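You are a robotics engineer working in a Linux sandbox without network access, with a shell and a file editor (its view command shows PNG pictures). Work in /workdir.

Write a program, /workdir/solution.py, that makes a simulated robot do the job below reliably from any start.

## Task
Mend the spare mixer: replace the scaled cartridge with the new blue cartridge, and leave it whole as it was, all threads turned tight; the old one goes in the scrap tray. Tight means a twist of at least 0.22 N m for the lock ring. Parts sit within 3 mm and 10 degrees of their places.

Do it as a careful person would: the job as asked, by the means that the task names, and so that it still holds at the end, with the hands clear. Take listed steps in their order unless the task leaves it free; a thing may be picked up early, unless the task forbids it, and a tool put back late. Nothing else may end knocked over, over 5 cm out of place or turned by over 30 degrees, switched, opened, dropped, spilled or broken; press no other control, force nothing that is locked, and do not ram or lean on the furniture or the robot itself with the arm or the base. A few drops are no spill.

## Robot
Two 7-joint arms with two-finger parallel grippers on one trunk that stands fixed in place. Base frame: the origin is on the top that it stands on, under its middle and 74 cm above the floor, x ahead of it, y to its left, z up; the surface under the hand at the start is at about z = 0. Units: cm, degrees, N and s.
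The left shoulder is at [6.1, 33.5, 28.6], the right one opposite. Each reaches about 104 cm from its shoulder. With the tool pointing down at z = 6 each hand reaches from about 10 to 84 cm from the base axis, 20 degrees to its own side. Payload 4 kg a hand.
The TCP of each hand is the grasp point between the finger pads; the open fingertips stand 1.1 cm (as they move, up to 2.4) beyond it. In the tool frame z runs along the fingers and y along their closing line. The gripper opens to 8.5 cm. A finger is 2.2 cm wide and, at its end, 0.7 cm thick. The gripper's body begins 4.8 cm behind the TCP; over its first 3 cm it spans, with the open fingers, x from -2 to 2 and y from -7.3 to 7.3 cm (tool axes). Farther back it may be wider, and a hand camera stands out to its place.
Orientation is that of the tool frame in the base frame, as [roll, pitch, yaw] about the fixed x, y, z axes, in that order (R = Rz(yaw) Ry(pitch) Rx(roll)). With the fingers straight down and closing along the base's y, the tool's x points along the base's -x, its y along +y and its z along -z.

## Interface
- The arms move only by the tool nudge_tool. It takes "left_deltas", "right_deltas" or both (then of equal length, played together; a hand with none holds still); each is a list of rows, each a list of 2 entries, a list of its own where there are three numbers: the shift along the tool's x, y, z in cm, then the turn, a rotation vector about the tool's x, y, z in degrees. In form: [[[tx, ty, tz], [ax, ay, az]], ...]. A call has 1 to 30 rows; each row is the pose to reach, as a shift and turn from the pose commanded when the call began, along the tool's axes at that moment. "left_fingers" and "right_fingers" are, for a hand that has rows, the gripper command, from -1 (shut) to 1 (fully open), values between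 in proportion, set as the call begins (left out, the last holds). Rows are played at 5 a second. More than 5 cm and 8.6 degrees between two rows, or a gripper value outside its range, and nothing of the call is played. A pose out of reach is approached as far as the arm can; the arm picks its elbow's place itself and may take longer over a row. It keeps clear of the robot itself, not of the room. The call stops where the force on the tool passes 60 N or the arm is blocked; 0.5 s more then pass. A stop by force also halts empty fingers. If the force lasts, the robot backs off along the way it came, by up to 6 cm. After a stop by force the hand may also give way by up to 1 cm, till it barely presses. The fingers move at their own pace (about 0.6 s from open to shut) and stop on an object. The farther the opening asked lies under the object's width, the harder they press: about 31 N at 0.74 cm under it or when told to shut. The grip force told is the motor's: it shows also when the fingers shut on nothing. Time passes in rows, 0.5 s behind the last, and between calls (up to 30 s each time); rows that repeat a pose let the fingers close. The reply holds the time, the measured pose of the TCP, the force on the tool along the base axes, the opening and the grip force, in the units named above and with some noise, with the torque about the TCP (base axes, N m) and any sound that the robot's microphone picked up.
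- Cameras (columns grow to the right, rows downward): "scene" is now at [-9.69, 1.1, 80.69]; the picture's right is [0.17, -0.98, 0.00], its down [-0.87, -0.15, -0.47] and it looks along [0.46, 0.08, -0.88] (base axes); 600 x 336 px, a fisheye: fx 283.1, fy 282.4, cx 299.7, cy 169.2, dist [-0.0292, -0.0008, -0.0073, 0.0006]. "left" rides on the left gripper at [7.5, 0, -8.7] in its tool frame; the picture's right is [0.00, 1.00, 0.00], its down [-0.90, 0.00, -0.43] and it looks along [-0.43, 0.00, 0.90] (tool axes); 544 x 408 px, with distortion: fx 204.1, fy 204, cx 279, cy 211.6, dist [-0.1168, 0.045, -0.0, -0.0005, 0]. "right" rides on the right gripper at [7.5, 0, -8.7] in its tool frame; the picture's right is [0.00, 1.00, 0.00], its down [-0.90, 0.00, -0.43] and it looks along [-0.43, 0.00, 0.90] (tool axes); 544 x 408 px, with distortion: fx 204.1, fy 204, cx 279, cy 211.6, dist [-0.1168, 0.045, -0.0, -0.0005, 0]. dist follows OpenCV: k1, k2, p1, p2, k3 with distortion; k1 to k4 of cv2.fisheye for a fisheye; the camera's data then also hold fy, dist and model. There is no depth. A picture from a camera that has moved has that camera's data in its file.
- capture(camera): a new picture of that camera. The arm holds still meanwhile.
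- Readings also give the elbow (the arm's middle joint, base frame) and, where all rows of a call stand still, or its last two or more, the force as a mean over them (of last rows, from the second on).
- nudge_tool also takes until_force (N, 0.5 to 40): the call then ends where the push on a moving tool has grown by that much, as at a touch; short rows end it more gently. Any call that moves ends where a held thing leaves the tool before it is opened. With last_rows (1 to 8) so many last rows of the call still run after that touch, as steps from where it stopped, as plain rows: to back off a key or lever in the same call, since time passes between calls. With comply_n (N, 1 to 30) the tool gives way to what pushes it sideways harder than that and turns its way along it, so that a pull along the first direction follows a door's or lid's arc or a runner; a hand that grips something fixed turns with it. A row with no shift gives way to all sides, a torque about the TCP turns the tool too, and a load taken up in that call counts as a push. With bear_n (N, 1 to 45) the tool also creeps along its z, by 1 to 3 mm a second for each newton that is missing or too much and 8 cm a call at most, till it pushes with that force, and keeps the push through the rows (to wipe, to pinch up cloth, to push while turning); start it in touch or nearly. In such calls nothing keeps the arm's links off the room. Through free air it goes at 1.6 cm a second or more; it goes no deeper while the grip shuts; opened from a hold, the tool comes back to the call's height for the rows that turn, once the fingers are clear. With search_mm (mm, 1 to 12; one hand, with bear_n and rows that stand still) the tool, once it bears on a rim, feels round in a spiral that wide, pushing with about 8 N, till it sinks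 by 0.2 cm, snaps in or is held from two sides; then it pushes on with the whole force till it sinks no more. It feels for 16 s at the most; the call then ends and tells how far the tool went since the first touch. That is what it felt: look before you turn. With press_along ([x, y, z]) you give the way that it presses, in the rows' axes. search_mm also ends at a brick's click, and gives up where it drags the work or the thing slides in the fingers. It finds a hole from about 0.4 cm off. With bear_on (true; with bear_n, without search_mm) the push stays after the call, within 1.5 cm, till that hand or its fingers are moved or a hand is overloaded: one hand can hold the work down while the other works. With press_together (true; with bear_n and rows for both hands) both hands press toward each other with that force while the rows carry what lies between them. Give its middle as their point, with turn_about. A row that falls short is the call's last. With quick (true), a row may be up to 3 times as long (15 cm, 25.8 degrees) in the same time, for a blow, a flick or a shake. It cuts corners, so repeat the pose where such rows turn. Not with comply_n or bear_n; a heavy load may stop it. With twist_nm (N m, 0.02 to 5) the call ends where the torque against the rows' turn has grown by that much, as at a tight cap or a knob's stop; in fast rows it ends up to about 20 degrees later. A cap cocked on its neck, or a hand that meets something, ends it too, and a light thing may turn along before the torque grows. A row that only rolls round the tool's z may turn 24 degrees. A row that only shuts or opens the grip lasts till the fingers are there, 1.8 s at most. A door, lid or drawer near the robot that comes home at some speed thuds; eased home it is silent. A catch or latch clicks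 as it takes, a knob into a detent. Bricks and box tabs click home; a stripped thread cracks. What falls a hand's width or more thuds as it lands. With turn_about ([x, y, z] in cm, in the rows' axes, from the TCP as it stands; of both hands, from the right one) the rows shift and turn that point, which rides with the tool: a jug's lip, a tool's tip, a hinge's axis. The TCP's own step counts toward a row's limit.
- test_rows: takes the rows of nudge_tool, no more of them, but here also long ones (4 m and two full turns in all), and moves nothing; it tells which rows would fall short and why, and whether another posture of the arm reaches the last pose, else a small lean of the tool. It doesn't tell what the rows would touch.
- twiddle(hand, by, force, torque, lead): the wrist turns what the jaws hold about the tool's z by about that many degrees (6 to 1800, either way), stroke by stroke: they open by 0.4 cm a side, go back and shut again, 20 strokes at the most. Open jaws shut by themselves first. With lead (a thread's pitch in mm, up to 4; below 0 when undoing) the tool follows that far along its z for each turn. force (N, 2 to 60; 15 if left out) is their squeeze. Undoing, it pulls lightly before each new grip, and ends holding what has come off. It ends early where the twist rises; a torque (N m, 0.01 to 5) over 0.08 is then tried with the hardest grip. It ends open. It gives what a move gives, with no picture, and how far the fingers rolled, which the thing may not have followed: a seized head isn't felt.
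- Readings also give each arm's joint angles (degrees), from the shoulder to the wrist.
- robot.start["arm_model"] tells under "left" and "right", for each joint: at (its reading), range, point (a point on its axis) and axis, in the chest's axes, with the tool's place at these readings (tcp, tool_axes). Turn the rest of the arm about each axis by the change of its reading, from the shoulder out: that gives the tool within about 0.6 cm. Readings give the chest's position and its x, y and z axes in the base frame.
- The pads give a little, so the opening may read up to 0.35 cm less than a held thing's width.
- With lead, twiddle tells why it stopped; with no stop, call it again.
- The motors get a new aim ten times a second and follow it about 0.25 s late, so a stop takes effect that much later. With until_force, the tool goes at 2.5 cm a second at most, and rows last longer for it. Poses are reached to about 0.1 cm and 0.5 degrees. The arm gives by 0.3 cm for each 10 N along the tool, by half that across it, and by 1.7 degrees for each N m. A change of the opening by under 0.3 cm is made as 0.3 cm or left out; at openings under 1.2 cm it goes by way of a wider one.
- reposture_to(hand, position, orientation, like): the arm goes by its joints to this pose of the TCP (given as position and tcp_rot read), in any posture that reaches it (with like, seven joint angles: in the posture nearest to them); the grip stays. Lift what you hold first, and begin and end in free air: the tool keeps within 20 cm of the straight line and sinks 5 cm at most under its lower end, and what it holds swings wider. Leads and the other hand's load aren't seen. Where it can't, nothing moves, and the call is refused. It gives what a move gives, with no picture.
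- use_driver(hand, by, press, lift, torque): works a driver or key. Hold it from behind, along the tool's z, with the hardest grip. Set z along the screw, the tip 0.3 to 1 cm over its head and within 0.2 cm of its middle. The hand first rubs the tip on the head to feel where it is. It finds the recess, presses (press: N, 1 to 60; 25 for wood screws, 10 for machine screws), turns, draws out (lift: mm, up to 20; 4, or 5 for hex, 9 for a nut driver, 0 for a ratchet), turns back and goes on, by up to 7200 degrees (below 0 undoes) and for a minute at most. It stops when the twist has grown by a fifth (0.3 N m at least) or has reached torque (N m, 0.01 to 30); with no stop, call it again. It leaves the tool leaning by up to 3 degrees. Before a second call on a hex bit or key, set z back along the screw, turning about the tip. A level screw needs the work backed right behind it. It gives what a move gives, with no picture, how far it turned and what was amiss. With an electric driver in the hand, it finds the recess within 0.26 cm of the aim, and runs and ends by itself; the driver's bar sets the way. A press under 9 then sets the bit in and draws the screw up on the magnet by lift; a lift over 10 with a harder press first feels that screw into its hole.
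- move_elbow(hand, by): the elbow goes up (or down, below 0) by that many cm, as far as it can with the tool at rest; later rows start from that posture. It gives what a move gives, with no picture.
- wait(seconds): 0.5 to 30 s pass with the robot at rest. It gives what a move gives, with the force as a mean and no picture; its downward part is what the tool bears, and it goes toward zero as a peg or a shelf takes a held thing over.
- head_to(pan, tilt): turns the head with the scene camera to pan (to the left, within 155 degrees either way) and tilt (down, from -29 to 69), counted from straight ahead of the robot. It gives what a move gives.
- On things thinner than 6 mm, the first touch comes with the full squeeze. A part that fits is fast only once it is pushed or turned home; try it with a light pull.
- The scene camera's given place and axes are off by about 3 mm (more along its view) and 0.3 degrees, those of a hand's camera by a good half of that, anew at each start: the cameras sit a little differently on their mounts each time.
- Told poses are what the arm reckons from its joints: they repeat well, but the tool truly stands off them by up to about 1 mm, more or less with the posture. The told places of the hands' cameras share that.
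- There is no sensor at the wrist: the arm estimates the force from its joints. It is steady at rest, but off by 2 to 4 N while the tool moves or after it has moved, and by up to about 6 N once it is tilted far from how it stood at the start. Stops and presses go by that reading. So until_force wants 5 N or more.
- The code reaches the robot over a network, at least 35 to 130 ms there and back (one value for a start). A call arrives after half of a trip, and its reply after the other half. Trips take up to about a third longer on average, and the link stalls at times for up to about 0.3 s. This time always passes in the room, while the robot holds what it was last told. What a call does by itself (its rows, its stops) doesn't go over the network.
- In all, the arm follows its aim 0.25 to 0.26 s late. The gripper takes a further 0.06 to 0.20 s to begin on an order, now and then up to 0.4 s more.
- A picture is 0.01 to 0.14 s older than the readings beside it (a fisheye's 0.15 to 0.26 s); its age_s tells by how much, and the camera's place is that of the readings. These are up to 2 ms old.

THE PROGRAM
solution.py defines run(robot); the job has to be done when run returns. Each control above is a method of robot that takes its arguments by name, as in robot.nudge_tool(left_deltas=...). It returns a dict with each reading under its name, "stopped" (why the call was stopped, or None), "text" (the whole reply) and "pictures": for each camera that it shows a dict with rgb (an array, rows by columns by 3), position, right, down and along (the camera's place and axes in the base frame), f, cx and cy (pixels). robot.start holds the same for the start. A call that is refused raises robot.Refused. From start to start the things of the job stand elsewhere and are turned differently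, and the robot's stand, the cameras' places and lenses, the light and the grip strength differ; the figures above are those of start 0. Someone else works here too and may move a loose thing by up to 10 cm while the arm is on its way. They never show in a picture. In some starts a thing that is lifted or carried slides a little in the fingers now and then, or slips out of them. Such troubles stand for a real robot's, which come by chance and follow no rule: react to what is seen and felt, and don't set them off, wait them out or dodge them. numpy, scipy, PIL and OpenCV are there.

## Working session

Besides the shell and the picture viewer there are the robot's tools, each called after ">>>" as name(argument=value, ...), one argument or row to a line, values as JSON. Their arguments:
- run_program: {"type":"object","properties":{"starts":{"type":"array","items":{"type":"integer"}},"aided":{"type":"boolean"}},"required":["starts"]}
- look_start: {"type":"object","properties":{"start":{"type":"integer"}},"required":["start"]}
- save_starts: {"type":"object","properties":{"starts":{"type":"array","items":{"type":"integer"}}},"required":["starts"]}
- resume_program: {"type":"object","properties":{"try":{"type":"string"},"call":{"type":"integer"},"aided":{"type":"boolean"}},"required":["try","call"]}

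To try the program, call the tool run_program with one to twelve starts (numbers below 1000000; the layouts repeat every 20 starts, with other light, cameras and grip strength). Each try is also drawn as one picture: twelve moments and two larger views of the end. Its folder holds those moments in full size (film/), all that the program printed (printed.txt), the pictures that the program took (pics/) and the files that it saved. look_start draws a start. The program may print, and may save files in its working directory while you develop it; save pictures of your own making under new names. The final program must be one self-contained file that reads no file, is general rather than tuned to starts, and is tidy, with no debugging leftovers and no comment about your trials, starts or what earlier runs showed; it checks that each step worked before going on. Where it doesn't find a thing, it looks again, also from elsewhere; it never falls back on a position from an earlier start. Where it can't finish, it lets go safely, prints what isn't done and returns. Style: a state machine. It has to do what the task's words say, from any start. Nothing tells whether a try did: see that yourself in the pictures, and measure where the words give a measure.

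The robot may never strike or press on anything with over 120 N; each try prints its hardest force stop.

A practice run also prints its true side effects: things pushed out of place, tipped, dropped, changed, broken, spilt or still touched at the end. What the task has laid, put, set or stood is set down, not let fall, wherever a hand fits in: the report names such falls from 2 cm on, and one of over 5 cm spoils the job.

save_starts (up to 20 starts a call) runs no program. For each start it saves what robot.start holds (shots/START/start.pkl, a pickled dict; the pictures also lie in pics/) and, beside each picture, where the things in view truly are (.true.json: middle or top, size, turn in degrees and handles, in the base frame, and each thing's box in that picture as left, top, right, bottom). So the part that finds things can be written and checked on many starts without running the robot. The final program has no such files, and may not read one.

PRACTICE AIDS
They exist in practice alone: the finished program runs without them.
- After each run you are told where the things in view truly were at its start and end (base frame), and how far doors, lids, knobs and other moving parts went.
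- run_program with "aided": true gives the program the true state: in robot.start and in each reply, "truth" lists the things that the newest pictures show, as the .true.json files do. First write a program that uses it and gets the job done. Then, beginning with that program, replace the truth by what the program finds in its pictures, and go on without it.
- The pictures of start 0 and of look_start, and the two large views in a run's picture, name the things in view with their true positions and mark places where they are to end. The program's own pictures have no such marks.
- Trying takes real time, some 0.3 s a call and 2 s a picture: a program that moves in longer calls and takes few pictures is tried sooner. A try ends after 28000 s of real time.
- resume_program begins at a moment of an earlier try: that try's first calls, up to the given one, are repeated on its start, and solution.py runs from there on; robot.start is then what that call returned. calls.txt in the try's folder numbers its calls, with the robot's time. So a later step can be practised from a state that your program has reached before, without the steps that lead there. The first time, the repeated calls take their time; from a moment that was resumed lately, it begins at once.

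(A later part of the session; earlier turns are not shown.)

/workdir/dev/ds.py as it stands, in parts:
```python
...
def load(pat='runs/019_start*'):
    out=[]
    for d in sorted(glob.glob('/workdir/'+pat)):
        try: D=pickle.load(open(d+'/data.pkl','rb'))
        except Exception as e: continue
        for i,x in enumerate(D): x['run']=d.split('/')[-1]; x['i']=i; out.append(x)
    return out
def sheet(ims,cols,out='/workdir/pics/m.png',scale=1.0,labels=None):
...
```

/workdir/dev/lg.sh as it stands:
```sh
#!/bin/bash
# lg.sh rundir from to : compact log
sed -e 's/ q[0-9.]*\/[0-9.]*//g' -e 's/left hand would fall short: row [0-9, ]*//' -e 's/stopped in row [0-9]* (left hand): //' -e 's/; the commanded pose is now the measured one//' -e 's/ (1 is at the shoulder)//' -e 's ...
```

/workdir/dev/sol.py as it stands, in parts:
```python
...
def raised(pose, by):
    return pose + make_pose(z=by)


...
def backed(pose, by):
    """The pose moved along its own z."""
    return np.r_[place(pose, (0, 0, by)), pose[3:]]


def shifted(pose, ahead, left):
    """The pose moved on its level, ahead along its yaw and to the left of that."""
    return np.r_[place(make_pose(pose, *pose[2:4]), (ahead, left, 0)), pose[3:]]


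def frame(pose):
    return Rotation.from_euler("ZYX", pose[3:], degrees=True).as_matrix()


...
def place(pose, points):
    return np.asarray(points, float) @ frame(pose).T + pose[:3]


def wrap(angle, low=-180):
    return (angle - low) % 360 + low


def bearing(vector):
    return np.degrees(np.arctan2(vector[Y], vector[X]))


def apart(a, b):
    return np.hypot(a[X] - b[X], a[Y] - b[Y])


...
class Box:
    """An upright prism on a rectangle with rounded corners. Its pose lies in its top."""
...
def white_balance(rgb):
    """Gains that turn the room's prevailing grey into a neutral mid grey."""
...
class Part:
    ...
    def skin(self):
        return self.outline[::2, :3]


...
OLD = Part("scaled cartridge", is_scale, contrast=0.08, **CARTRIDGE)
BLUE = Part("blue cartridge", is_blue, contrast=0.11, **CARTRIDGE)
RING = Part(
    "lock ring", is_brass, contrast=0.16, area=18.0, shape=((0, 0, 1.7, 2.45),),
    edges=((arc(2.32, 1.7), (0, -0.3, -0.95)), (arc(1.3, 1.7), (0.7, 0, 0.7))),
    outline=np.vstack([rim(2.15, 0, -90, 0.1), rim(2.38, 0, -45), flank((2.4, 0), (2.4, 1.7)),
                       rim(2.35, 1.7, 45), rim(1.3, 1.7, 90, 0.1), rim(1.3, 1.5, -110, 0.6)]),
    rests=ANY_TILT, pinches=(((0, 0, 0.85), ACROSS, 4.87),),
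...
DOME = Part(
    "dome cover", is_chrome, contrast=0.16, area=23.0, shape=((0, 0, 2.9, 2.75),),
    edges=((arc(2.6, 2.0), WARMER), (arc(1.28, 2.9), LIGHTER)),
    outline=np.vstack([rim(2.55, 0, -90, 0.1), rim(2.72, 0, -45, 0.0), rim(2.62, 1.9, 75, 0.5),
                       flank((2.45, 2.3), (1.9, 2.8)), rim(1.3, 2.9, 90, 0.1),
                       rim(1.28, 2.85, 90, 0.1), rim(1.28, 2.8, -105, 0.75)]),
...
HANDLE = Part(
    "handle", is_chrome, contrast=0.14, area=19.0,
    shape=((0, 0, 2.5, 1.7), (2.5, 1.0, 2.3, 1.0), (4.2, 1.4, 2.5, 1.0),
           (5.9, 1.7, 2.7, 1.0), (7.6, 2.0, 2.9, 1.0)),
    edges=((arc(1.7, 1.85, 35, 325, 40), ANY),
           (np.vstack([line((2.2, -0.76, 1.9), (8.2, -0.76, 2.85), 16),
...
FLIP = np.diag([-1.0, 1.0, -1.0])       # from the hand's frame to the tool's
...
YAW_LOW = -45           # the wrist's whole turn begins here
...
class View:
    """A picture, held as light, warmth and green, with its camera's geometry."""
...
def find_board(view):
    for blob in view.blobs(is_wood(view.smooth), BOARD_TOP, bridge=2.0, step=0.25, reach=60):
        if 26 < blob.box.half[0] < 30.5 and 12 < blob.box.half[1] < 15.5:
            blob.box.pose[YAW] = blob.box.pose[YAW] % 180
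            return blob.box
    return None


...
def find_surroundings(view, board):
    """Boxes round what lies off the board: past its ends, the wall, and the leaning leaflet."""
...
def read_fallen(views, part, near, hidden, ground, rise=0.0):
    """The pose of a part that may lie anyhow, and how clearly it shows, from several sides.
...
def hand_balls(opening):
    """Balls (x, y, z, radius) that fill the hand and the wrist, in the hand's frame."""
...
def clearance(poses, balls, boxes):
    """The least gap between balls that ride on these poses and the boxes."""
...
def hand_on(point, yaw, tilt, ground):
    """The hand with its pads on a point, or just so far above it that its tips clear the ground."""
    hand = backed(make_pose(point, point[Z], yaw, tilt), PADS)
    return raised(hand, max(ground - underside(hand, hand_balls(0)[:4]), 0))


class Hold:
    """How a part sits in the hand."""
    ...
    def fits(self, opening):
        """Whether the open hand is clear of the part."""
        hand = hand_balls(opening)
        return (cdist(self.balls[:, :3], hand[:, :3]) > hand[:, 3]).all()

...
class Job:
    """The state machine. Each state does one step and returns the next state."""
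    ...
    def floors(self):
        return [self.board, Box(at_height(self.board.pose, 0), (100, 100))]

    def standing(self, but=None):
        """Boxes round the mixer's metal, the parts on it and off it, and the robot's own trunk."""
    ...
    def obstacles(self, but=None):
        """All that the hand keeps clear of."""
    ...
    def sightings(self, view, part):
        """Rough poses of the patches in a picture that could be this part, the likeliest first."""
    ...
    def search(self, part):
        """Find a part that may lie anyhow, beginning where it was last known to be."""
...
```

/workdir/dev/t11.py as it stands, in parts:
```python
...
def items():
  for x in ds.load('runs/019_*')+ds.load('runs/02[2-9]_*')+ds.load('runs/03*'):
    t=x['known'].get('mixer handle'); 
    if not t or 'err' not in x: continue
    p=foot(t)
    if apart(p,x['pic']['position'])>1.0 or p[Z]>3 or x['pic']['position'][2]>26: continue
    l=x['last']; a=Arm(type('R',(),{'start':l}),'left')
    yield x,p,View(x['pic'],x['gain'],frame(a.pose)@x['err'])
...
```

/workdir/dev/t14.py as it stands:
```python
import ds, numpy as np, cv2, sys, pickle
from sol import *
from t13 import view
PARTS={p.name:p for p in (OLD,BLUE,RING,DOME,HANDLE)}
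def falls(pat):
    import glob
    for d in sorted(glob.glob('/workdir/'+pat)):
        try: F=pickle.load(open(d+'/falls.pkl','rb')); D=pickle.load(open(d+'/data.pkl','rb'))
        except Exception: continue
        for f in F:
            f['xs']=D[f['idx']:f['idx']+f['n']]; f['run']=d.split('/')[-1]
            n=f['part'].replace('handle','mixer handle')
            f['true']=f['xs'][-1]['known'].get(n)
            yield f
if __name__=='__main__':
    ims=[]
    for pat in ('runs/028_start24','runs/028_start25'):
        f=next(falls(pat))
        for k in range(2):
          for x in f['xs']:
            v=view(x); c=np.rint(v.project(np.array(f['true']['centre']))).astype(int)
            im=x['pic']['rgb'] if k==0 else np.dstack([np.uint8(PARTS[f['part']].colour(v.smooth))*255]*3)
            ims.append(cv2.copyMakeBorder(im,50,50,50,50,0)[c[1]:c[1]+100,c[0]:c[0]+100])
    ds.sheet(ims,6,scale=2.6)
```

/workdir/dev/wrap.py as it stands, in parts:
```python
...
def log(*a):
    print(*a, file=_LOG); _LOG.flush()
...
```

```bash
cd /workdir/dev; n=$(./lg.sh 052_start121 1 999 | grep -n "retrieve: nothing is" | cut -d: -f1); ./lg.sh 052_start121 $((n-12)) $((n+8)) 170; sed -n '755,770p' ../runs/052_start127/calls.txt; cat ds.py | head -40; ls ../runs/052_start122/pics | sed -n '1,24p' | tr '\n' ' '
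```

```text
 look_into_mixer [34.95 -1.56 0. 90.88 0. 0. ] dome cover err [-0.03 0.01] -0.1 tilt 0
RETRIEVE call 818 t 1339.7 dome cover
 fallen handle [ 29.17 15.07 2.95 -15.62 -4.71 179.28] 0.238 4.5
 search handle [ 29.17 15.07 2.95 -15.62 -4.71 179.28] TRUE [[32.5, 14.1, 2.1], 164.0, 176]
 stands_ready False
 unreachable (row 2: joint 4 at its end; short by 3.4 cm and 22.0 degrees; another postu
    (+26)
 grab handle [ 28.29 14.74 3.42 13.7 -45.2 0.2 ] [ 0.39 0.06 -0.92] 3.36
 !! INHAND 1403.7 mixer handle [ 0.92 -0.11 0.9 ] tilt 98 [25.9, -3.0, 17.9] op 3.36
 !! INHAND 1408.0 mixer handle [ 0.04 0.02 -0.06] tilt 66 [26.0, -13.5, 10.8] op 3.36
 !! INHAND 1414.6 mixer handle [ 0.76 -0.12 0.13] tilt 50 [26.1, -14.1, 4.1] op 3.33
 !! INHAND 1416.6 mixer handle [ 0.76 -0.08 -0.07] tilt 34 [26.3, -14.5, 2.9] op 3.33
 ## retrieve: nothing is felt under the hand
RECOVER call 880 t 1416.6 dome cover
 ## recover: nothing is felt under the hand
RECOVER call 885 t 1430.6 dome cover
 unreachable (row 4: the arm would meet the other arm; short by 1.5 cm and 36.0 degrees; another posture of the ar
 ## recover: nothing is felt under the hand
RECOVER call 891 t 1445.3 dome cover
 unreachable (row 4: the arm would meet the other arm; short by 0.8 cm and 27.0 degrees; another posture of the ar
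 !! INHAND 1457.7 mixer handle [ 0.6 0.1 -0.03] tilt 22 [32.5, 17.7, 12.4] op 3.33
755 440.4 s test_rows
756 440.4 s test_rows
757 440.5 s test_rows
758 440.6 s test_rows
759 440.6 s test_rows
760 440.7 s test_rows
761 444.3 s nudge_tool
762 444.4 s capture
763 444.4 s test_rows
764 444.5 s test_rows
765 445.3 s nudge_tool
766 446.9 s nudge_tool
767 448.1 s nudge_tool
768 449.4 s nudge_tool
769 450.4 s nudge_tool
770 453.8 s nudge_tool
import pickle, glob, numpy as np, cv2
def load(pat='runs/019_start*'):
    out=[]
    for d in sorted(glob.glob('/workdir/'+pat)):
        try: D=pickle.load(open(d+'/data.pkl','rb'))
        except Exception as e: continue
        for i,x in enumerate(D): x['run']=d.split('/')[-1]; x['i']=i; out.append(x)
    return out
def sheet(ims,cols,out='/workdir/pics/m.png',scale=1.0,labels=None):
    ims=[cv2.resize(np.ascontiguousarray(i),None,fx=scale,fy=scale,interpolation=cv2.INTER_CUBIC if scale>=1 else cv2.INTER_AREA) for i in ims]
    ims=[np.dstack([i]*3) if i.ndim==2 else i for i in ims]
    h=max(i.shape[0] for i in ims);w=max(i.shape[1] for i in ims);rows=(len(ims)+cols-1)//cols
    S=np.zeros((h*rows,w*cols,3),np.uint8)
    for k,i in enumerate(ims):
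        i=i.copy()
        if labels: cv2.putText(i,str(labels[k]),(2,12),0,0.42,(0,0,0),3); cv2.putText(i,str(labels[k]),(2,12),0,0.42,(255,255,255),1)
        S[k//cols*h:k//cols*h+i.shape[0],k%cols*w:k%cols*w+i.shape[1]]=i
    cv2.imwrite(out,S[...,::-1])
000_left.json 000_left.png 000_right.json 000_right.png 000_scene.json 000_scene.png 002_scene.json 002_scene.png 008_left.json 008_left.png 011_left.json 011_left.png 015_left.json 015_left.png 018_left.json 018_left.png 021_left.json 021_left.png 047_left.json 047_left.png 051_left.json 051_left.png 054_left.json 054_left.png 
```

```bash
cd /workdir/dev; export OMP_NUM_THREADS=1; python3 - <<'EOF'
from ds import *
import pickle
D=pickle.load(open('/workdir/runs/052_start122/data.pkl','rb')); F=pickle.load(open('/workdir/runs/052_start122/falls.pkl','rb'))
f=F[0]; print(f['idx'],f['n'],f['near'])
ims=[D[i]['pic']['rgb'][:260] for i in range(f['idx']-1,f['idx']+f['n'])]
for i in range(f['idx']-1,f['idx']+f['n']): print(np.round(D[i]['pic']['position'],1))
sheet(ims,2)
EOF
```

```text
8 5 [ 16.28320842  -0.63041405   0.         119.07859679   0.
   0.        ]
[31.8  0.3 40. ]
[16.2 -0.5 18.5]
[27.2 -0.6 18.4]
[16.2 10.4 18.5]
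[ 5.2 -0.7 18.5]
[ 16.3 -11.7  18.5]
```

View /workdir/pics/m.png

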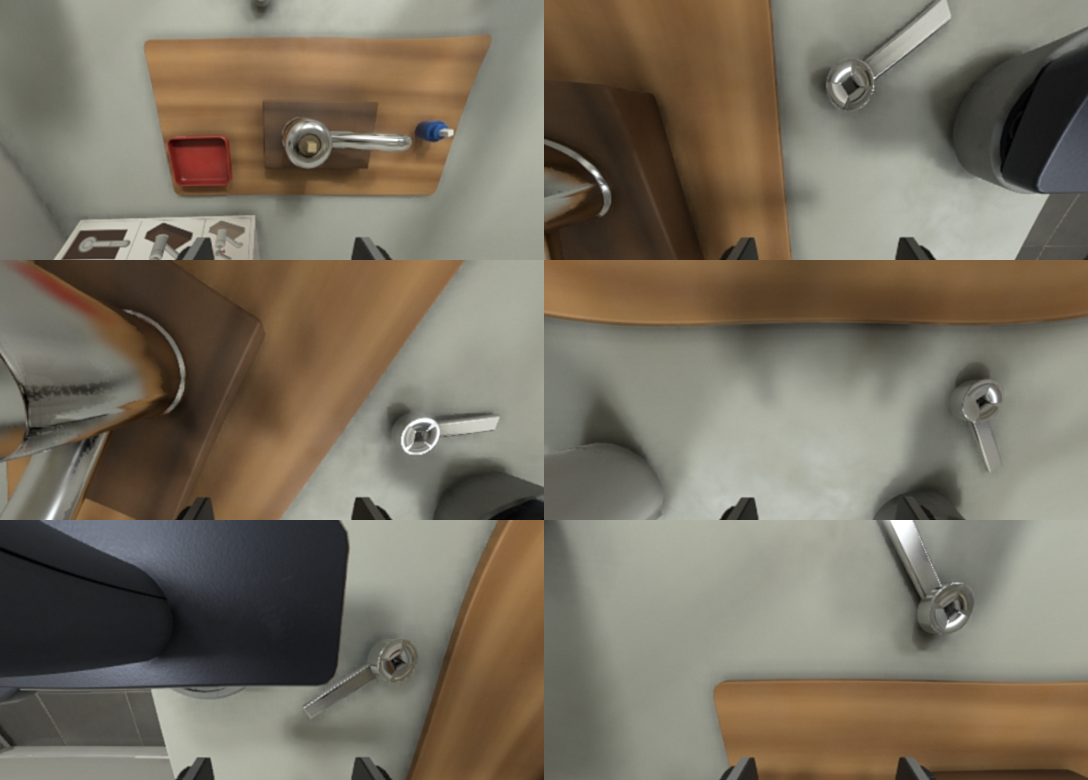

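```bash
cd /workdir/dev; cat t26.py; echo -----; cat t22.py; echo; ls ../runs/*/falls.pkl | wc -l
```

```text
import sys; from ds import *; import sol; from sol import *
import collections
Q=collections.defaultdict(list)
for pat in ('runs/030*','runs/040*','runs/042*'):
  for x in load(pat):
    if x['state'] not in ('inspect',) or 'spare mixer' not in x['known']: continue
    l=x['last']; R=Rotation.from_euler('xyz',l['left_tcp_rot'],degrees=True).as_matrix()@FLIP
    v=View(x['pic'],x['gain'],R@x['err'])
    t=x['known']['spare mixer']; g=make_pose(np.array(t['centre'][:2])+4.87*np.array([np.cos(np.radians(t['yaw'])),np.sin(np.radians(t['yaw']))]),0,90)
    if apart(g,v.position)>1: continue
    fits=[(*v.fit(e,g),p) for e,p in MIXER_TOPS]
    r=None
    for pose,q,parts in sorted(fits,key=lambda f:-f[1]):
        part=uppermost(v,pose)
        if q>0.45 and part in parts: r=(part.name if part else 'none',q,apart(pose,g)); break
    if r: Q[r[0]].append((round(r[1],2),round(r[2],2),x['run'],x['call']))
for k,v in Q.items(): v.sort(); print(k,len(v),v[:5], 'maxerr',max(v,key=lambda a:a[1]))
-----
from t21 import *
import time
class R: 
    start={'left_position':[30,0,25],'left_tcp_rot':[180,0,-90],'left_opening':8.5}
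def mkjob(f):
    j=Job(R); j.mixer=f['mixer']; j.board=Box(**f['board']); j.tray=Box(**f['tray']); j.top=PARTS.get(f['top']); j.surroundings=[Box(**b) for b in f.get('surr',[])]
    j.places={PARTS[k]:v for k,v in f['places'].items() if k!=f['part']}
    return j
def plan(i):
    r=one(i); f=C[i]; j=mkjob(f); part=PARTS[f['part']]; t0=time.process_time()
    ch=sorted(j.pinches(part,r['pose']),key=lambda c:c[0]); dt=time.process_time()-t0
    s='%d %s %s t%d %s n=%d %.1fs'%(i,f['run'][2:],f['part'][:6],r['tt'],np.rint(np.array(f['true']['centre'][:2])-f['mixer'][:2]),len(ch),dt)
    if ch:
        c,hand,w=ch[0]; h=Hold(part,r['pose'],hand,w); cost,l=h.landings()[0]
        s+=' cost %.0f pick yaw %.0f tilt %.0f w %.1f -> tilt %.0f roll %.0f lean %.0f fall %.1f'%(c,hand[YAW],hand[TILT],w,l[TILT],l[ROLL],np.degrees(np.arccos((frame(l)@h.axes)[2,2])),underside(l,h.balls))
    return s
if __name__=='__main__':
    with Pool() as p:
        for s in p.map(plan,[i for i,f in enumerate(C) if f['real'] and (f['true']['tilt']>25 or f['part']=='scaled cartridge')],1): print(s)

75
```

```bash
cd /workdir/dev; cat t21.py; cat fall.py | head -30
```

```text
from t14 import *
import sol, time, dataclasses
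from multiprocessing import Pool
def mkground(f):
    m=f['mixer']; block=Box(make_pose(place(m,(3.3,0,0)),BLOCK_TOP,m[YAW]),(9.3,5.5)); tops={BLOCK_TOP:block,TRAY_FLOOR:Box(**f['tray']),BOARD_TOP:Box(**f['board'])}
    return lambda xy,inset=0: np.select([b.outside(xy)<-inset for b in tops.values()],list(tops))
def cases(pats=('runs/029_start*','runs/030_start*','runs/03[1-9]_start*')):
    out=[]
    for p in pats:
        seen={}
        for f in falls(p):
            t=f['true']
            if 'kind' in f:
                f['xs']=f['xs'][1:]; f['near']=np.array(t['centre'])+np.random.default_rng(len(out)).normal(0,.8,3)
                f['hidden'].append(vars(TRUNK))
            f['real']=apart(f['near'],t['centre'])<5
            key=(f['run'],f['part'],tuple(np.round(t['centre'])),f['real']); seen[key]=seen.get(key,0)+1
            if len(f['xs'])>1 and seen[key]<=2: out.append(f)
    return out
C=cases()
def one(i):
    f=C[i]; t=f['true']; part=PARTS[f['part']]
    pose,q=sol.read_fallen([view(x) for x in f['xs']],part,f['near'],[Box(**b) for b in f['hidden']],mkground(f))
    mid=(part.outline[:,:3].max(0)+part.outline[:,:3].min(0))/2
    return dict(i=i,part=f['part'],run=f['run'],real=f['real'],tt=t['tilt'],tilt=np.degrees(np.arccos(frame(pose)[2,2])),err=place(pose,mid)-t['centre'],q=q,n=len(f['xs']),pose=pose)
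def report(only='',sel=lambda f:True):
    np.set_printoptions(precision=2,suppress=True,linewidth=200)
    with Pool() as p: R=p.map(one,[i for i,f in enumerate(C) if sel(f) and any(o in f['part'] for o in only.split(','))],1)
    for part in PARTS:
        r=[x for x in R if x['part']==part and x['real']]
        if not r: continue
        for x in r: x['bad']=abs(x['tt']-x['tilt'])>10 or np.linalg.norm(x['err'])>0.7
        good=[x for x in r if not x['bad']]
        print(part,len(r),'q low',[(x['i'],x['tt'],round(float(x['q']),2)) for x in sorted(good,key=lambda x:x['q'])[:4]],'med %.2f'%np.median([x['q'] for x in good]),'tilt err',np.percentile([abs(x['tt']-x['tilt']) for x in good],[50,90,100]),'false',np.sort([x['q'] for x in R if x['part']==part and not x['real']])[-3:])
        for x in r:
            if x['bad']: print('    ',x['i'],x['run'],x['n'],'true',x['tt'],'got %.0f'%x['tilt'],x['err'],'q %.2f'%x['q'])
    return R
if __name__=='__main__': report(*sys.argv[1:])
from sol import *
# An outline is a row of short strokes as (one end, other end, normal, least, most):
# a stroke shows while the normal's share along the line of sight lies between these two.
def strokes(points, normals, least, most=2.0):
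    count = len(points) - 1
    normals = np.broadcast_to(normals, (count, 3))
    return np.c_[points[:-1], points[1:], normals, np.tile((least, most), (count, 1))]

def rim(radius, z, rise, least=-0.5, count=20):
    points = arc(radius, z, -180 / count, 360 + 180 / count, count + 1)[:, :3]
    normals = arc(np.cos(np.radians(rise)), np.sin(np.radians(rise)), count=count)[:, :3]
    return strokes(points, normals, least)

def flank(low, high, count=24):
    steps = int(np.hypot(*np.subtract(high, low)) / 0.7) + 1
    rise = np.arctan2(low[0] - high[0], high[1] - low[1])
    ends = zip(arc(*low, count=count)[:, :3], arc(*high, count=count)[:, :3],
               arc(np.cos(rise), np.sin(rise), count=count)[:, :3])
    return np.vstack([strokes(np.linspace(a, b, steps + 1), normal, -0.11, 0.11) for a, b, normal in ends])

def ridge(start, end, normal, least=-0.5):
    steps = int(np.linalg.norm(np.subtract(end, start)) / 0.7) + 1
    return strokes(np.linspace(start, end, steps + 1), normal / np.linalg.norm(normal), least)

CART = np.vstack([rim(1.75, 0, -45), flank((1.75, 0), (1.75, 3.6)), rim(1.75, 3.6, 45), flank((1.25, 3.7), (1.25, 4.9)),
                  rim(1.25, 4.9, 45, -0.3), flank((0.53, 5.0), (0.53, 6.8)), rim(0.55, 6.8, 45, -0.3, count=8)])
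OUT = {
 'blue cartridge': CART, 'scaled cartridge': CART,
 'lock ring': np.vstack([rim(2.38, 0, -45), flank((2.4, 0), (2.4, 1.7)), rim(2.35, 1.7, 45), rim(1.3, 1.7, 90, 0.1), rim(1.3, 1.5, -110, 0.6), rim(2.15, 0, -90, 0.1)]),
 'dome cover': np.vstack([rim(2.72, 0, -90, -0.3), rim(2.55, 0, -90, 0.1), rim(2.62, 1.9, 45, 0.0), rim(1.3, 2.9, 90, 0.1), rim(1.28, 2.85, 90, 0.1), rim(1.28, 2.8, -105, 0.75)]),
```

```bash
cd /workdir/dev; export OMP_NUM_THREADS=1 OPENBLAS_NUM_THREADS=1; cat > off.py <<'EOF'
import pickle,glob,numpy as np
import sol; from sol import *
np.set_printoptions(precision=2,suppress=True,linewidth=200)
PARTS={p.name:p for p in (OLD,BLUE,RING,DOME,HANDLE)}
class R:
    start={'left_position':[30,0,25],'left_tcp_rot':[180,0,-90],'left_opening':8.5}
def view(x):
    Rm=Rotation.from_euler('xyz',x['last']['left_tcp_rot'],degrees=True).as_matrix()@FLIP
    return View(x['pic'],x['gain'],Rm@x['err'])
def falls(*pats):
    out=[]
    for pat in pats:
      for d in sorted(glob.glob('/workdir/runs/'+pat)):
        try: F=pickle.load(open(d+'/falls.pkl','rb')); D=pickle.load(open(d+'/data.pkl','rb'))
        except Exception: continue
        for k,f in enumerate(F):
            if 'surr' not in f: continue
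            f['xs']=D[f['idx']:f['idx']+f['n']]; f['run']=d.split('/')[-1]; f['k']=k
            if not f['xs']: continue
            f['true']=f['xs'][-1]['known'].get(f['part'].replace('handle','mixer handle'))
            if f['true']: out.append(f)
    return out
def mkjob(f):
    j=Job(R); j.mixer=f['mixer']; j.board=Box(**f['board']); j.tray=Box(**f['tray']); j.top=PARTS.get(f['top']); j.surroundings=[Box(**b) for b in f.get('surr',[])]
    j.places={PARTS[k]:v for k,v in f['places'].items() if k!=f['part']}
    return j
EOF
python3 - <<'EOF'
from off import *
f=falls('052_start122')[0]; j=mkjob(f); V=[view(x) for x in f['xs']]
for v in V: print(j.sightings(v,HANDLE))
near=f['near']
for k in range(2):
    pose,q=read_fallen(V,HANDLE,near,j.standing(),j.ground); print(pose,q); near=place(pose,(3.3,0,1.4))
f=[f for f in falls('052_start125') if f['part']=='scaled cartridge'][0]; j=mkjob(f)
pose=np.array([52.83,-9.03,1.81,246.67,83.64,76.52]); part=OLD
for b in j.surroundings[2:]: print(b.pose,b.half)
print(j.board)
boxes=j.obstacles(but=part)
for point,lines,width in part.pinches:
    balls, centre = hand_balls(width + 1.5), place(pose, point)
    level = [way for way in lines @ frame(pose).T if abs(way[Z]) < 0.25]
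    for way, side, tilt in product(level[:1], (-90, 90), (-60,-30,0,30,60)):
        ground=j.ground(centre + np.outer((-1, 0, 1), way) * (width / 2 + 1)).max()+.1
        hand = hand_on(centre, wrap(bearing(way) + side, YAW_LOW), tilt, ground)
        approach = [hand, backed(hand, 2.5)]+[raised(backed(hand, 5), by) for by in (0, 3, 6, 9)]
        print(hand,ground,np.array([clearance([a],balls,boxes) for a in approach]),round(clearance(approach[:2], balls, j.floors()),2),Hold(part,pose,hand,width).fits(width+1.5))
EOF
```

```text
[array([  14.6 ,   -2.35,    0.  , -138.22,    0.  ,    0.  ])]
[array([  15.2 ,   -2.43,    0.  , -103.36,    0.  ,    0.  ])]
[array([14.36, -1.66,  0.  , 58.23,  0.  ,  0.  ]), array([10.8 , 26.82,  0.  , 81.26,  0.  ,  0.  ])]
[array([10.05, -3.87,  0.  , 24.57,  0.  ,  0.  ])]
[array([  14.43,   -4.03,    0.  , -119.8 ,    0.  ,    0.  ])]
[  15.46   -2.29    3.22  213.52    3.93 -179.9 ] -0.08842162978332699
[ 14.55  -2.53   2.06 219.57  -4.06 173.01] 0.10636973275770215
[80.87 -4.11 30.   90.    0.    0.  ] (60, 10)
[ 58.7  -44.48   3.    90.     0.     0.  ] (40, 10)
[ 60.2  -44.48   6.    90.     0.     0.  ] (40, 10)
[ 61.7  -44.48   9.    90.     0.     0.  ] (40, 10)
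[ 63.2  -44.48  12.    90.     0.     0.  ] (40, 10)
[ 64.7  -44.48  15.    90.     0.     0.  ] (40, 10)
[ 66.2  -44.48  18.    90.     0.     0.  ] (40, 10)
[ 67.7  -44.48  21.    90.     0.     0.  ] (40, 10)
[ 69.2  -44.48  24.    90.     0.     0.  ] (40, 10)
[ 70.7  -44.48  27.    90.     0.     0.  ] (40, 10)
Box(pose=array([33.5 , -4.11,  1.  , 90.  ,  0.  ,  0.  ]), half=(27.875, 13.375), rounding=0.0, depth=50.0)
[ 51.86  -8.86   2.57 169.84 -60.     0.  ] 0.1 [-6.5 -6.5 -6.5 -6.5 -6.5 -6.5] -1.97 True
[ 51.35  -8.77   3.08 169.84 -30.     0.  ] 0.1 [-5.   -5.   -4.5  -4.5  -4.2  -2.73] 0.72 True
[ 50.66  -8.65   3.27 169.84   0.     0.  ] 0.1 [-2.5  -2.23 -2.   -2.   -1.63 -0.13] 1.02 True
[ 49.97  -8.53   3.08 169.84  30.     0.  ] 0.1 [-0.72 -0.45 -0.65 -0.22  2.38  4.43] 0.72 True
[ 49.47  -8.44   2.57 169.84  60.     0.  ] 0.1 [-4.5  -4.5  -4.2  -4.2  -2.83 -2.  ] 0.58 True
[ 49.47  -8.44   2.57 -10.16 -60.     0.  ] 0.1 [-4.5  -4.5  -4.2  -4.2  -2.83 -2.  ] -2.0 True
[ 49.97  -8.53   3.08 -10.16 -30.     0.  ] 0.1 [-1.68 -2.5  -2.47 -2.    0.11  3.11] 0.72 True
[ 50.66  -8.65   3.27 -10.16   0.     0.  ] 0.1 [-2.   -1.93 -0.6   0.02  0.96  2.42] 1.02 True
[ 51.35  -8.77   3.08 -10.16  30.     0.  ] 0.1 [-5.   -5.   -4.5  -4.5  -4.2  -2.73] 0.72 True
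[ 51.86  -8.86   2.57 -10.16  60.     0.  ] 0.1 [-6.5 -6.5 -6.5 -6.5 -6.5 -6.5] 0.61 True
[ 49.27  -9.64   3.06  80.07 -60.     0.  ] 1.1 [-2.1  -2.1  -1.94 -1.81 -0.74  0.15] -1.71 True
[ 49.36  -9.13   3.46  80.07 -30.     0.  ] 1.1 [-2.1  -1.96 -1.9  -1.   -0.45  0.69] 0.1 True
[49.48 -8.44  3.35 80.07  0.    0.  ] 1.1 [-2.1  -1.9  -1.9  -1.15 -0.17  0.34] 0.1 True
[49.6  -7.75  3.46 80.07 30.    0.  ] 1.1 [-2.1  -1.9  -1.36 -1.36 -1.17 -0.29] 0.1 True
[49.69 -7.25  3.06 80.07 60.    0.  ] 1.1 [-1.66 -1.2  -0.5  -0.5  -0.5  -0.5 ] 0.1 True
[ 49.69  -7.25   3.06 260.07 -60.     0.  ] 1.1 [-1.66 -1.2  -0.5  -0.5  -0.5  -0.5 ] -1.48 True
[ 49.6   -7.75   3.46 260.07 -30.     0.  ] 1.1 [-2.1  -1.9  -1.36 -1.36 -1.17 -0.29] 0.1 True
[ 49.48  -8.44   3.35 260.07   0.     0.  ] 1.1 [-2.1  -1.9  -1.9  -1.15 -0.17  0.34] 0.1 True
[ 49.36  -9.13   3.46 260.07  30.     0.  ] 1.1 [-2.1  -1.96 -1.9  -1.   -0.45  0.69] 0.1 True
[ 49.27  -9.64   3.06 260.07  60.     0.  ] 1.1 [-2.1  -2.1  -1.94 -1.81 -0.74  0.15] 0.1 True
```

```bash
cd /workdir/dev; export OMP_NUM_THREADS=1 OPENBLAS_NUM_THREADS=1; python3 - <<'EOF'
from off import *
import json
T={}
for s in range(20):
    for f in glob.glob('/workdir/shots/%d/pics/*.true.json'%s):
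        d=json.load(open(f)); d=d if isinstance(d,list) else d.get('things',d)
        for t in d:
            if 'leaflet' in t['name']: T[s]=t
print(T[5])
for d in sorted(glob.glob('/workdir/runs/05[12]_*')+glob.glob('/workdir/runs/04[27]_*')):
    s=int(d.split('start')[-1])%20
    D=pickle.load(open(d+'/data.pkl','rb')); x=[x for x in D if x['state']=='survey'][0]; x['gain']=white_balance(x['pic']['rgb']); v=view(x)
    b=find_board(v)
    if not b or s not in T: print(d,'none');continue
    S=find_surroundings(v,b); p=S[3].pose; c=shifted(p,40,10); t=T[s]
    print(d[14:],'corner',c[:4],'board edge %.1f'%(b.pose[0]+b.half[1]),'true',t['centre'],t['yaw'], 'dx %.1f dy %.1f'%(c[0]-t['centre'][0],c[1]-t['centre'][1]))
EOF
```

```text
{'name': 'mixer leaflet', 'centre': [61.1, -27.2, 13.3], 'size': [42.0, 19.3, 26.5], 'yaw': -95.0, 'tilt': 0, 'foot_top_z': [0.0, 26.5], 'box': [-50, 201, 231, 351]}
/workdir/runs/042_start1 none
042_start10 corner [43.28  8.31  3.   90.  ] board edge 41.5 true [56.1, -14.1, 13.3] -96.0 dx -12.8 dy 22.4
042_start13 corner [ 48.55 -11.98   3.    90.  ] board edge 46.8 true [59.5, -34.1, 13.3] -88.0 dx -10.9 dy 22.1
042_start14 corner [ 43.71 -13.27   3.    90.  ] board edge 41.9 true [55.5, -35.7, 13.3] -96.0 dx -11.8 dy 22.4
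042_start15 corner [51.11  0.02  3.   90.  ] board edge 47.2 true [62.2, -22.9, 13.3] -93.0 dx -11.1 dy 22.9
042_start9 corner [43.48 -3.65  3.   90.6 ] board edge 42.1 true [55.0, -25.1, 13.3] -87.0 dx -11.5 dy 21.5
047_start11 corner [48.74  0.09  3.   90.  ] board edge 47.0 true [61.1, -23.2, 13.3] -95.0 dx -12.4 dy 23.3
047_start15 corner [51.11 -0.01  3.   90.  ] board edge 46.9 true [62.2, -22.9, 13.3] -93.0 dx -11.1 dy 22.9
047_start16 corner [49.8  -2.69  3.   90.64] board edge 47.0 true [61.9, -24.2, 13.3] -90.0 dx -12.1 dy 21.5
047_start18 corner [ 43.73 -17.19   3.    90.  ] board edge 41.9 true [55.3, -38.5, 13.3] -85.0 dx -11.6 dy 21.3
047_start19 corner [48.63 -5.6   3.   90.84] board edge 47.1 true [61.1, -27.1, 13.3] -90.0 dx -12.5 dy 21.5
047_start3 corner [48.46  4.46  3.   90.71] board edge 46.8 true [61.1, -18.0, 13.3] -90.0 dx -12.6 dy 22.5
047_start4 corner [43.56 -3.06  3.   90.  ] board edge 41.7 true [56.2, -25.6, 13.3] -95.0 dx -12.6 dy 22.5
047_start6 corner [ 43.4  -10.24   3.    90.81] board edge 41.9 true [55.7, -32.7, 13.3] -87.0 dx -12.3 dy 22.5
/workdir/runs/051_start102 none
051_start104 corner [43.58 -3.36  3.   90.  ] board edge 42.1 true [56.2, -25.6, 13.3] -95.0 dx -12.6 dy 22.2
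051_start108 corner [43.79 10.36  3.   90.  ] board edge 41.9 true [54.9, -13.5, 13.3] -90.0 dx -11.1 dy 23.9
051_start110 corner [43.58  8.62  3.   90.  ] board edge 41.8 true [56.1, -14.1, 13.3] -96.0 dx -12.5 dy 22.7
051_start113 corner [ 48.76 -11.78   3.    90.  ] board edge 46.8 true [59.5, -34.1, 13.3] -88.0 dx -10.7 dy 22.3
051_start115 corner [50.72  0.75  3.   90.  ] board edge 46.7 true [62.2, -22.9, 13.3] -93.0 dx -11.5 dy 23.7
051_start118 corner [ 43.36 -17.39   3.    90.82] board edge 41.8 true [55.3, -38.5, 13.3] -85.0 dx -11.9 dy 21.1
051_start119 corner [48.99 -5.27  3.   90.  ] board edge 47.0 true [61.1, -27.1, 13.3] -90.0 dx -12.1 dy 21.8
052_start120 corner [43.58 -0.22  3.   90.  ] board edge 41.7 true [54.4, -22.8, 13.3] -90.0 dx -10.8 dy 22.6
/workdir/runs/052_start121 none
/workdir/runs/052_start122 none
052_start125 corner [48.7  -4.48  3.   90.  ] board edge 46.9 true [61.1, -27.2, 13.3] -95.0 dx -12.4 dy 22.7
052_start127 corner [48.12 -7.02  3.   90.73] board edge 46.7 true [59.8, -28.9, 13.3] -89.0 dx -11.7 dy 21.9
052_start128 corner [43.73  9.91  3.   90.  ] board edge 41.8 true [54.9, -13.5, 13.3] -90.0 dx -11.2 dy 23.4
052_start129 corner [43.45 -3.62  3.   90.68] board edge 41.9 true [55.0, -25.1, 13.3] -87.0 dx -11.5 dy 21.5
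052_start132 corner [ 48.82 -10.08   3.    90.  ] board edge 47.1 true [58.5, -31.6, 13.3] -91.0 dx -9.7 dy 21.5
```

```bash
cd /workdir/dev; export OMP_NUM_THREADS=1 OPENBLAS_NUM_THREADS=1; cat > t27.py <<'EOF'
from off import *
from multiprocessing import Pool
import re
C=[];seen=set()
for f in falls('04[0-9]_*','05*'):
    L=[l for l in open('/workdir/runs/%s/log.txt'%f['run']) if re.search(r'   fallen ',l)]
    f['q']=float(L[f['k']].split()[-2]); t=f['true']
    key=(f['run'],f['part'],tuple(np.round(t['centre'])),tuple(np.round(f['near'][:2]/2)))
    if f['q']<0.13 and apart(f['near'],t['centre'])<9 and -1<t['centre'][2]<10 and f['near'][Z]<10 and key not in seen and len(f['xs'])>1: C.append(f); seen.add(key)
def one(i):
    f=C[i]; j=mkjob(f); V=[view(x) for x in f['xs']]; part=PARTS[f['part']]; t=f['true']
    mid=(part.skin.max(0)+part.skin.min(0))/2
    def go(near):
        pose,q=read_fallen(V,part,near,j.standing(),j.ground); m=place(pose,mid)
        return m,'q%.2f e%.1f t%.0f'%(q,np.linalg.norm(m-t['centre']),np.degrees(np.arccos(frame(pose)[2,2])))
    m,a=go(f['near']); _,b=go(m)
    S=[s for s in j.sightings(V[0],part) if apart(s,f['near'])<8]
    c=go(shifted(min(S,key=lambda s:apart(s,f['near'])),2.5*(part is HANDLE),0))[1] if S else '-'
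    return '%s %s %s t%d off %.1f | %s | again %s | sight %s'%(f['run'],f['part'][:6],t['centre'],t['tilt'],apart(f['near'],t['centre']),a,b,c)
if __name__=='__main__':
    print(len(C))
    with Pool(2) as p:
        for s in p.imap(one,range(len(C))): print(s,flush=True)
EOF
timeout 560 python3 t27.py
```

```text
16
040_start15 dome c [25.3, -8.1, 2.5] t0 off 7.0 | q0.01 e1.1 t29 | again q0.17 e0.2 t3 | sight q0.02 e1.0 t28
047_start11 handle [9.9, 14.3, 1.1] t176 off 5.1 | q0.02 e0.5 t16 | again q0.07 e0.2 t175 | sight q0.07 e0.1 t176
047_start11 handle [9.9, 14.3, 1.1] t176 off 2.5 | q0.05 e0.1 t175 | again q0.05 e0.1 t175 | sight q0.02 e0.5 t15
047_start11 handle [9.9, 14.3, 1.1] t176 off 3.1 | q0.07 e0.2 t175 | again q0.08 e0.1 t175 | sight q-0.05 e11.4 t110
047_start18 scaled [29.0, -16.2, 2.8] t90 off 2.5 | q0.06 e2.3 t139 | again q0.06 e2.8 t60 | sight q0.06 e2.6 t67
047_start3 handle [15.8, -1.2, 1.2] t11 off 3.6 | q0.09 e0.2 t13 | again q0.10 e0.2 t10 | sight q0.04 e0.5 t160
047_start3 handle [15.8, -1.2, 1.2] t11 off 1.4 | q0.13 e0.2 t16 | again q0.13 e0.3 t17 | sight q0.13 e0.2 t16
047_start4 handle [12.0, -10.0, 1.7] t178 off 0.8 | q0.12 e0.4 t175 | again q0.12 e0.4 t178 | sight q0.12 e0.4 t179
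048_start11 handle [9.9, 14.3, 1.1] t176 off 3.2 | q0.07 e0.1 t175 | again q0.07 e0.1 t174 | sight q-0.05 e10.9 t110
049_start11 handle [12.7, 11.8, 1.1] t176 off 4.5 | q0.10 e0.1 t173 | again q0.10 e0.1 t177 | sight q0.10 e0.1 t175
049_start11 handle [12.7, 11.8, 1.1] t176 off 5.9 | q0.08 e0.2 t176 | again q0.09 e0.1 t177 | sight q0.09 e0.1 t176
052_start120 blue c [34.5, 16.7, 6.1] t0 off 1.3 | q0.10 e0.1 t1 | again q0.10 e0.1 t0 | sight q0.10 e0.2 t0
052_start121 dome c [25.2, -22.3, 3.8] t90 off 0.9 | q0.11 e0.4 t91 | again q0.11 e0.3 t90 | sight -
052_start122 handle [11.7, -4.5, 1.1] t176 off 6.0 | q-0.09 e1.2 t176 | again q0.11 e0.3 t173 | sight q0.11 e0.2 t175
052_start122 handle [11.7, -4.5, 1.1] t176 off 7.3 | q0.02 e11.6 t169 | again q0.02 e11.9 t158 | sight q0.03 e0.2 t172
052_start129 dome c [13.3, -9.7, 2.7] t90 off 1.5 | q0.08 e0.2 t89 | again q0.09 e0.1 t88 | sight q0.07 e0.1 t89
```

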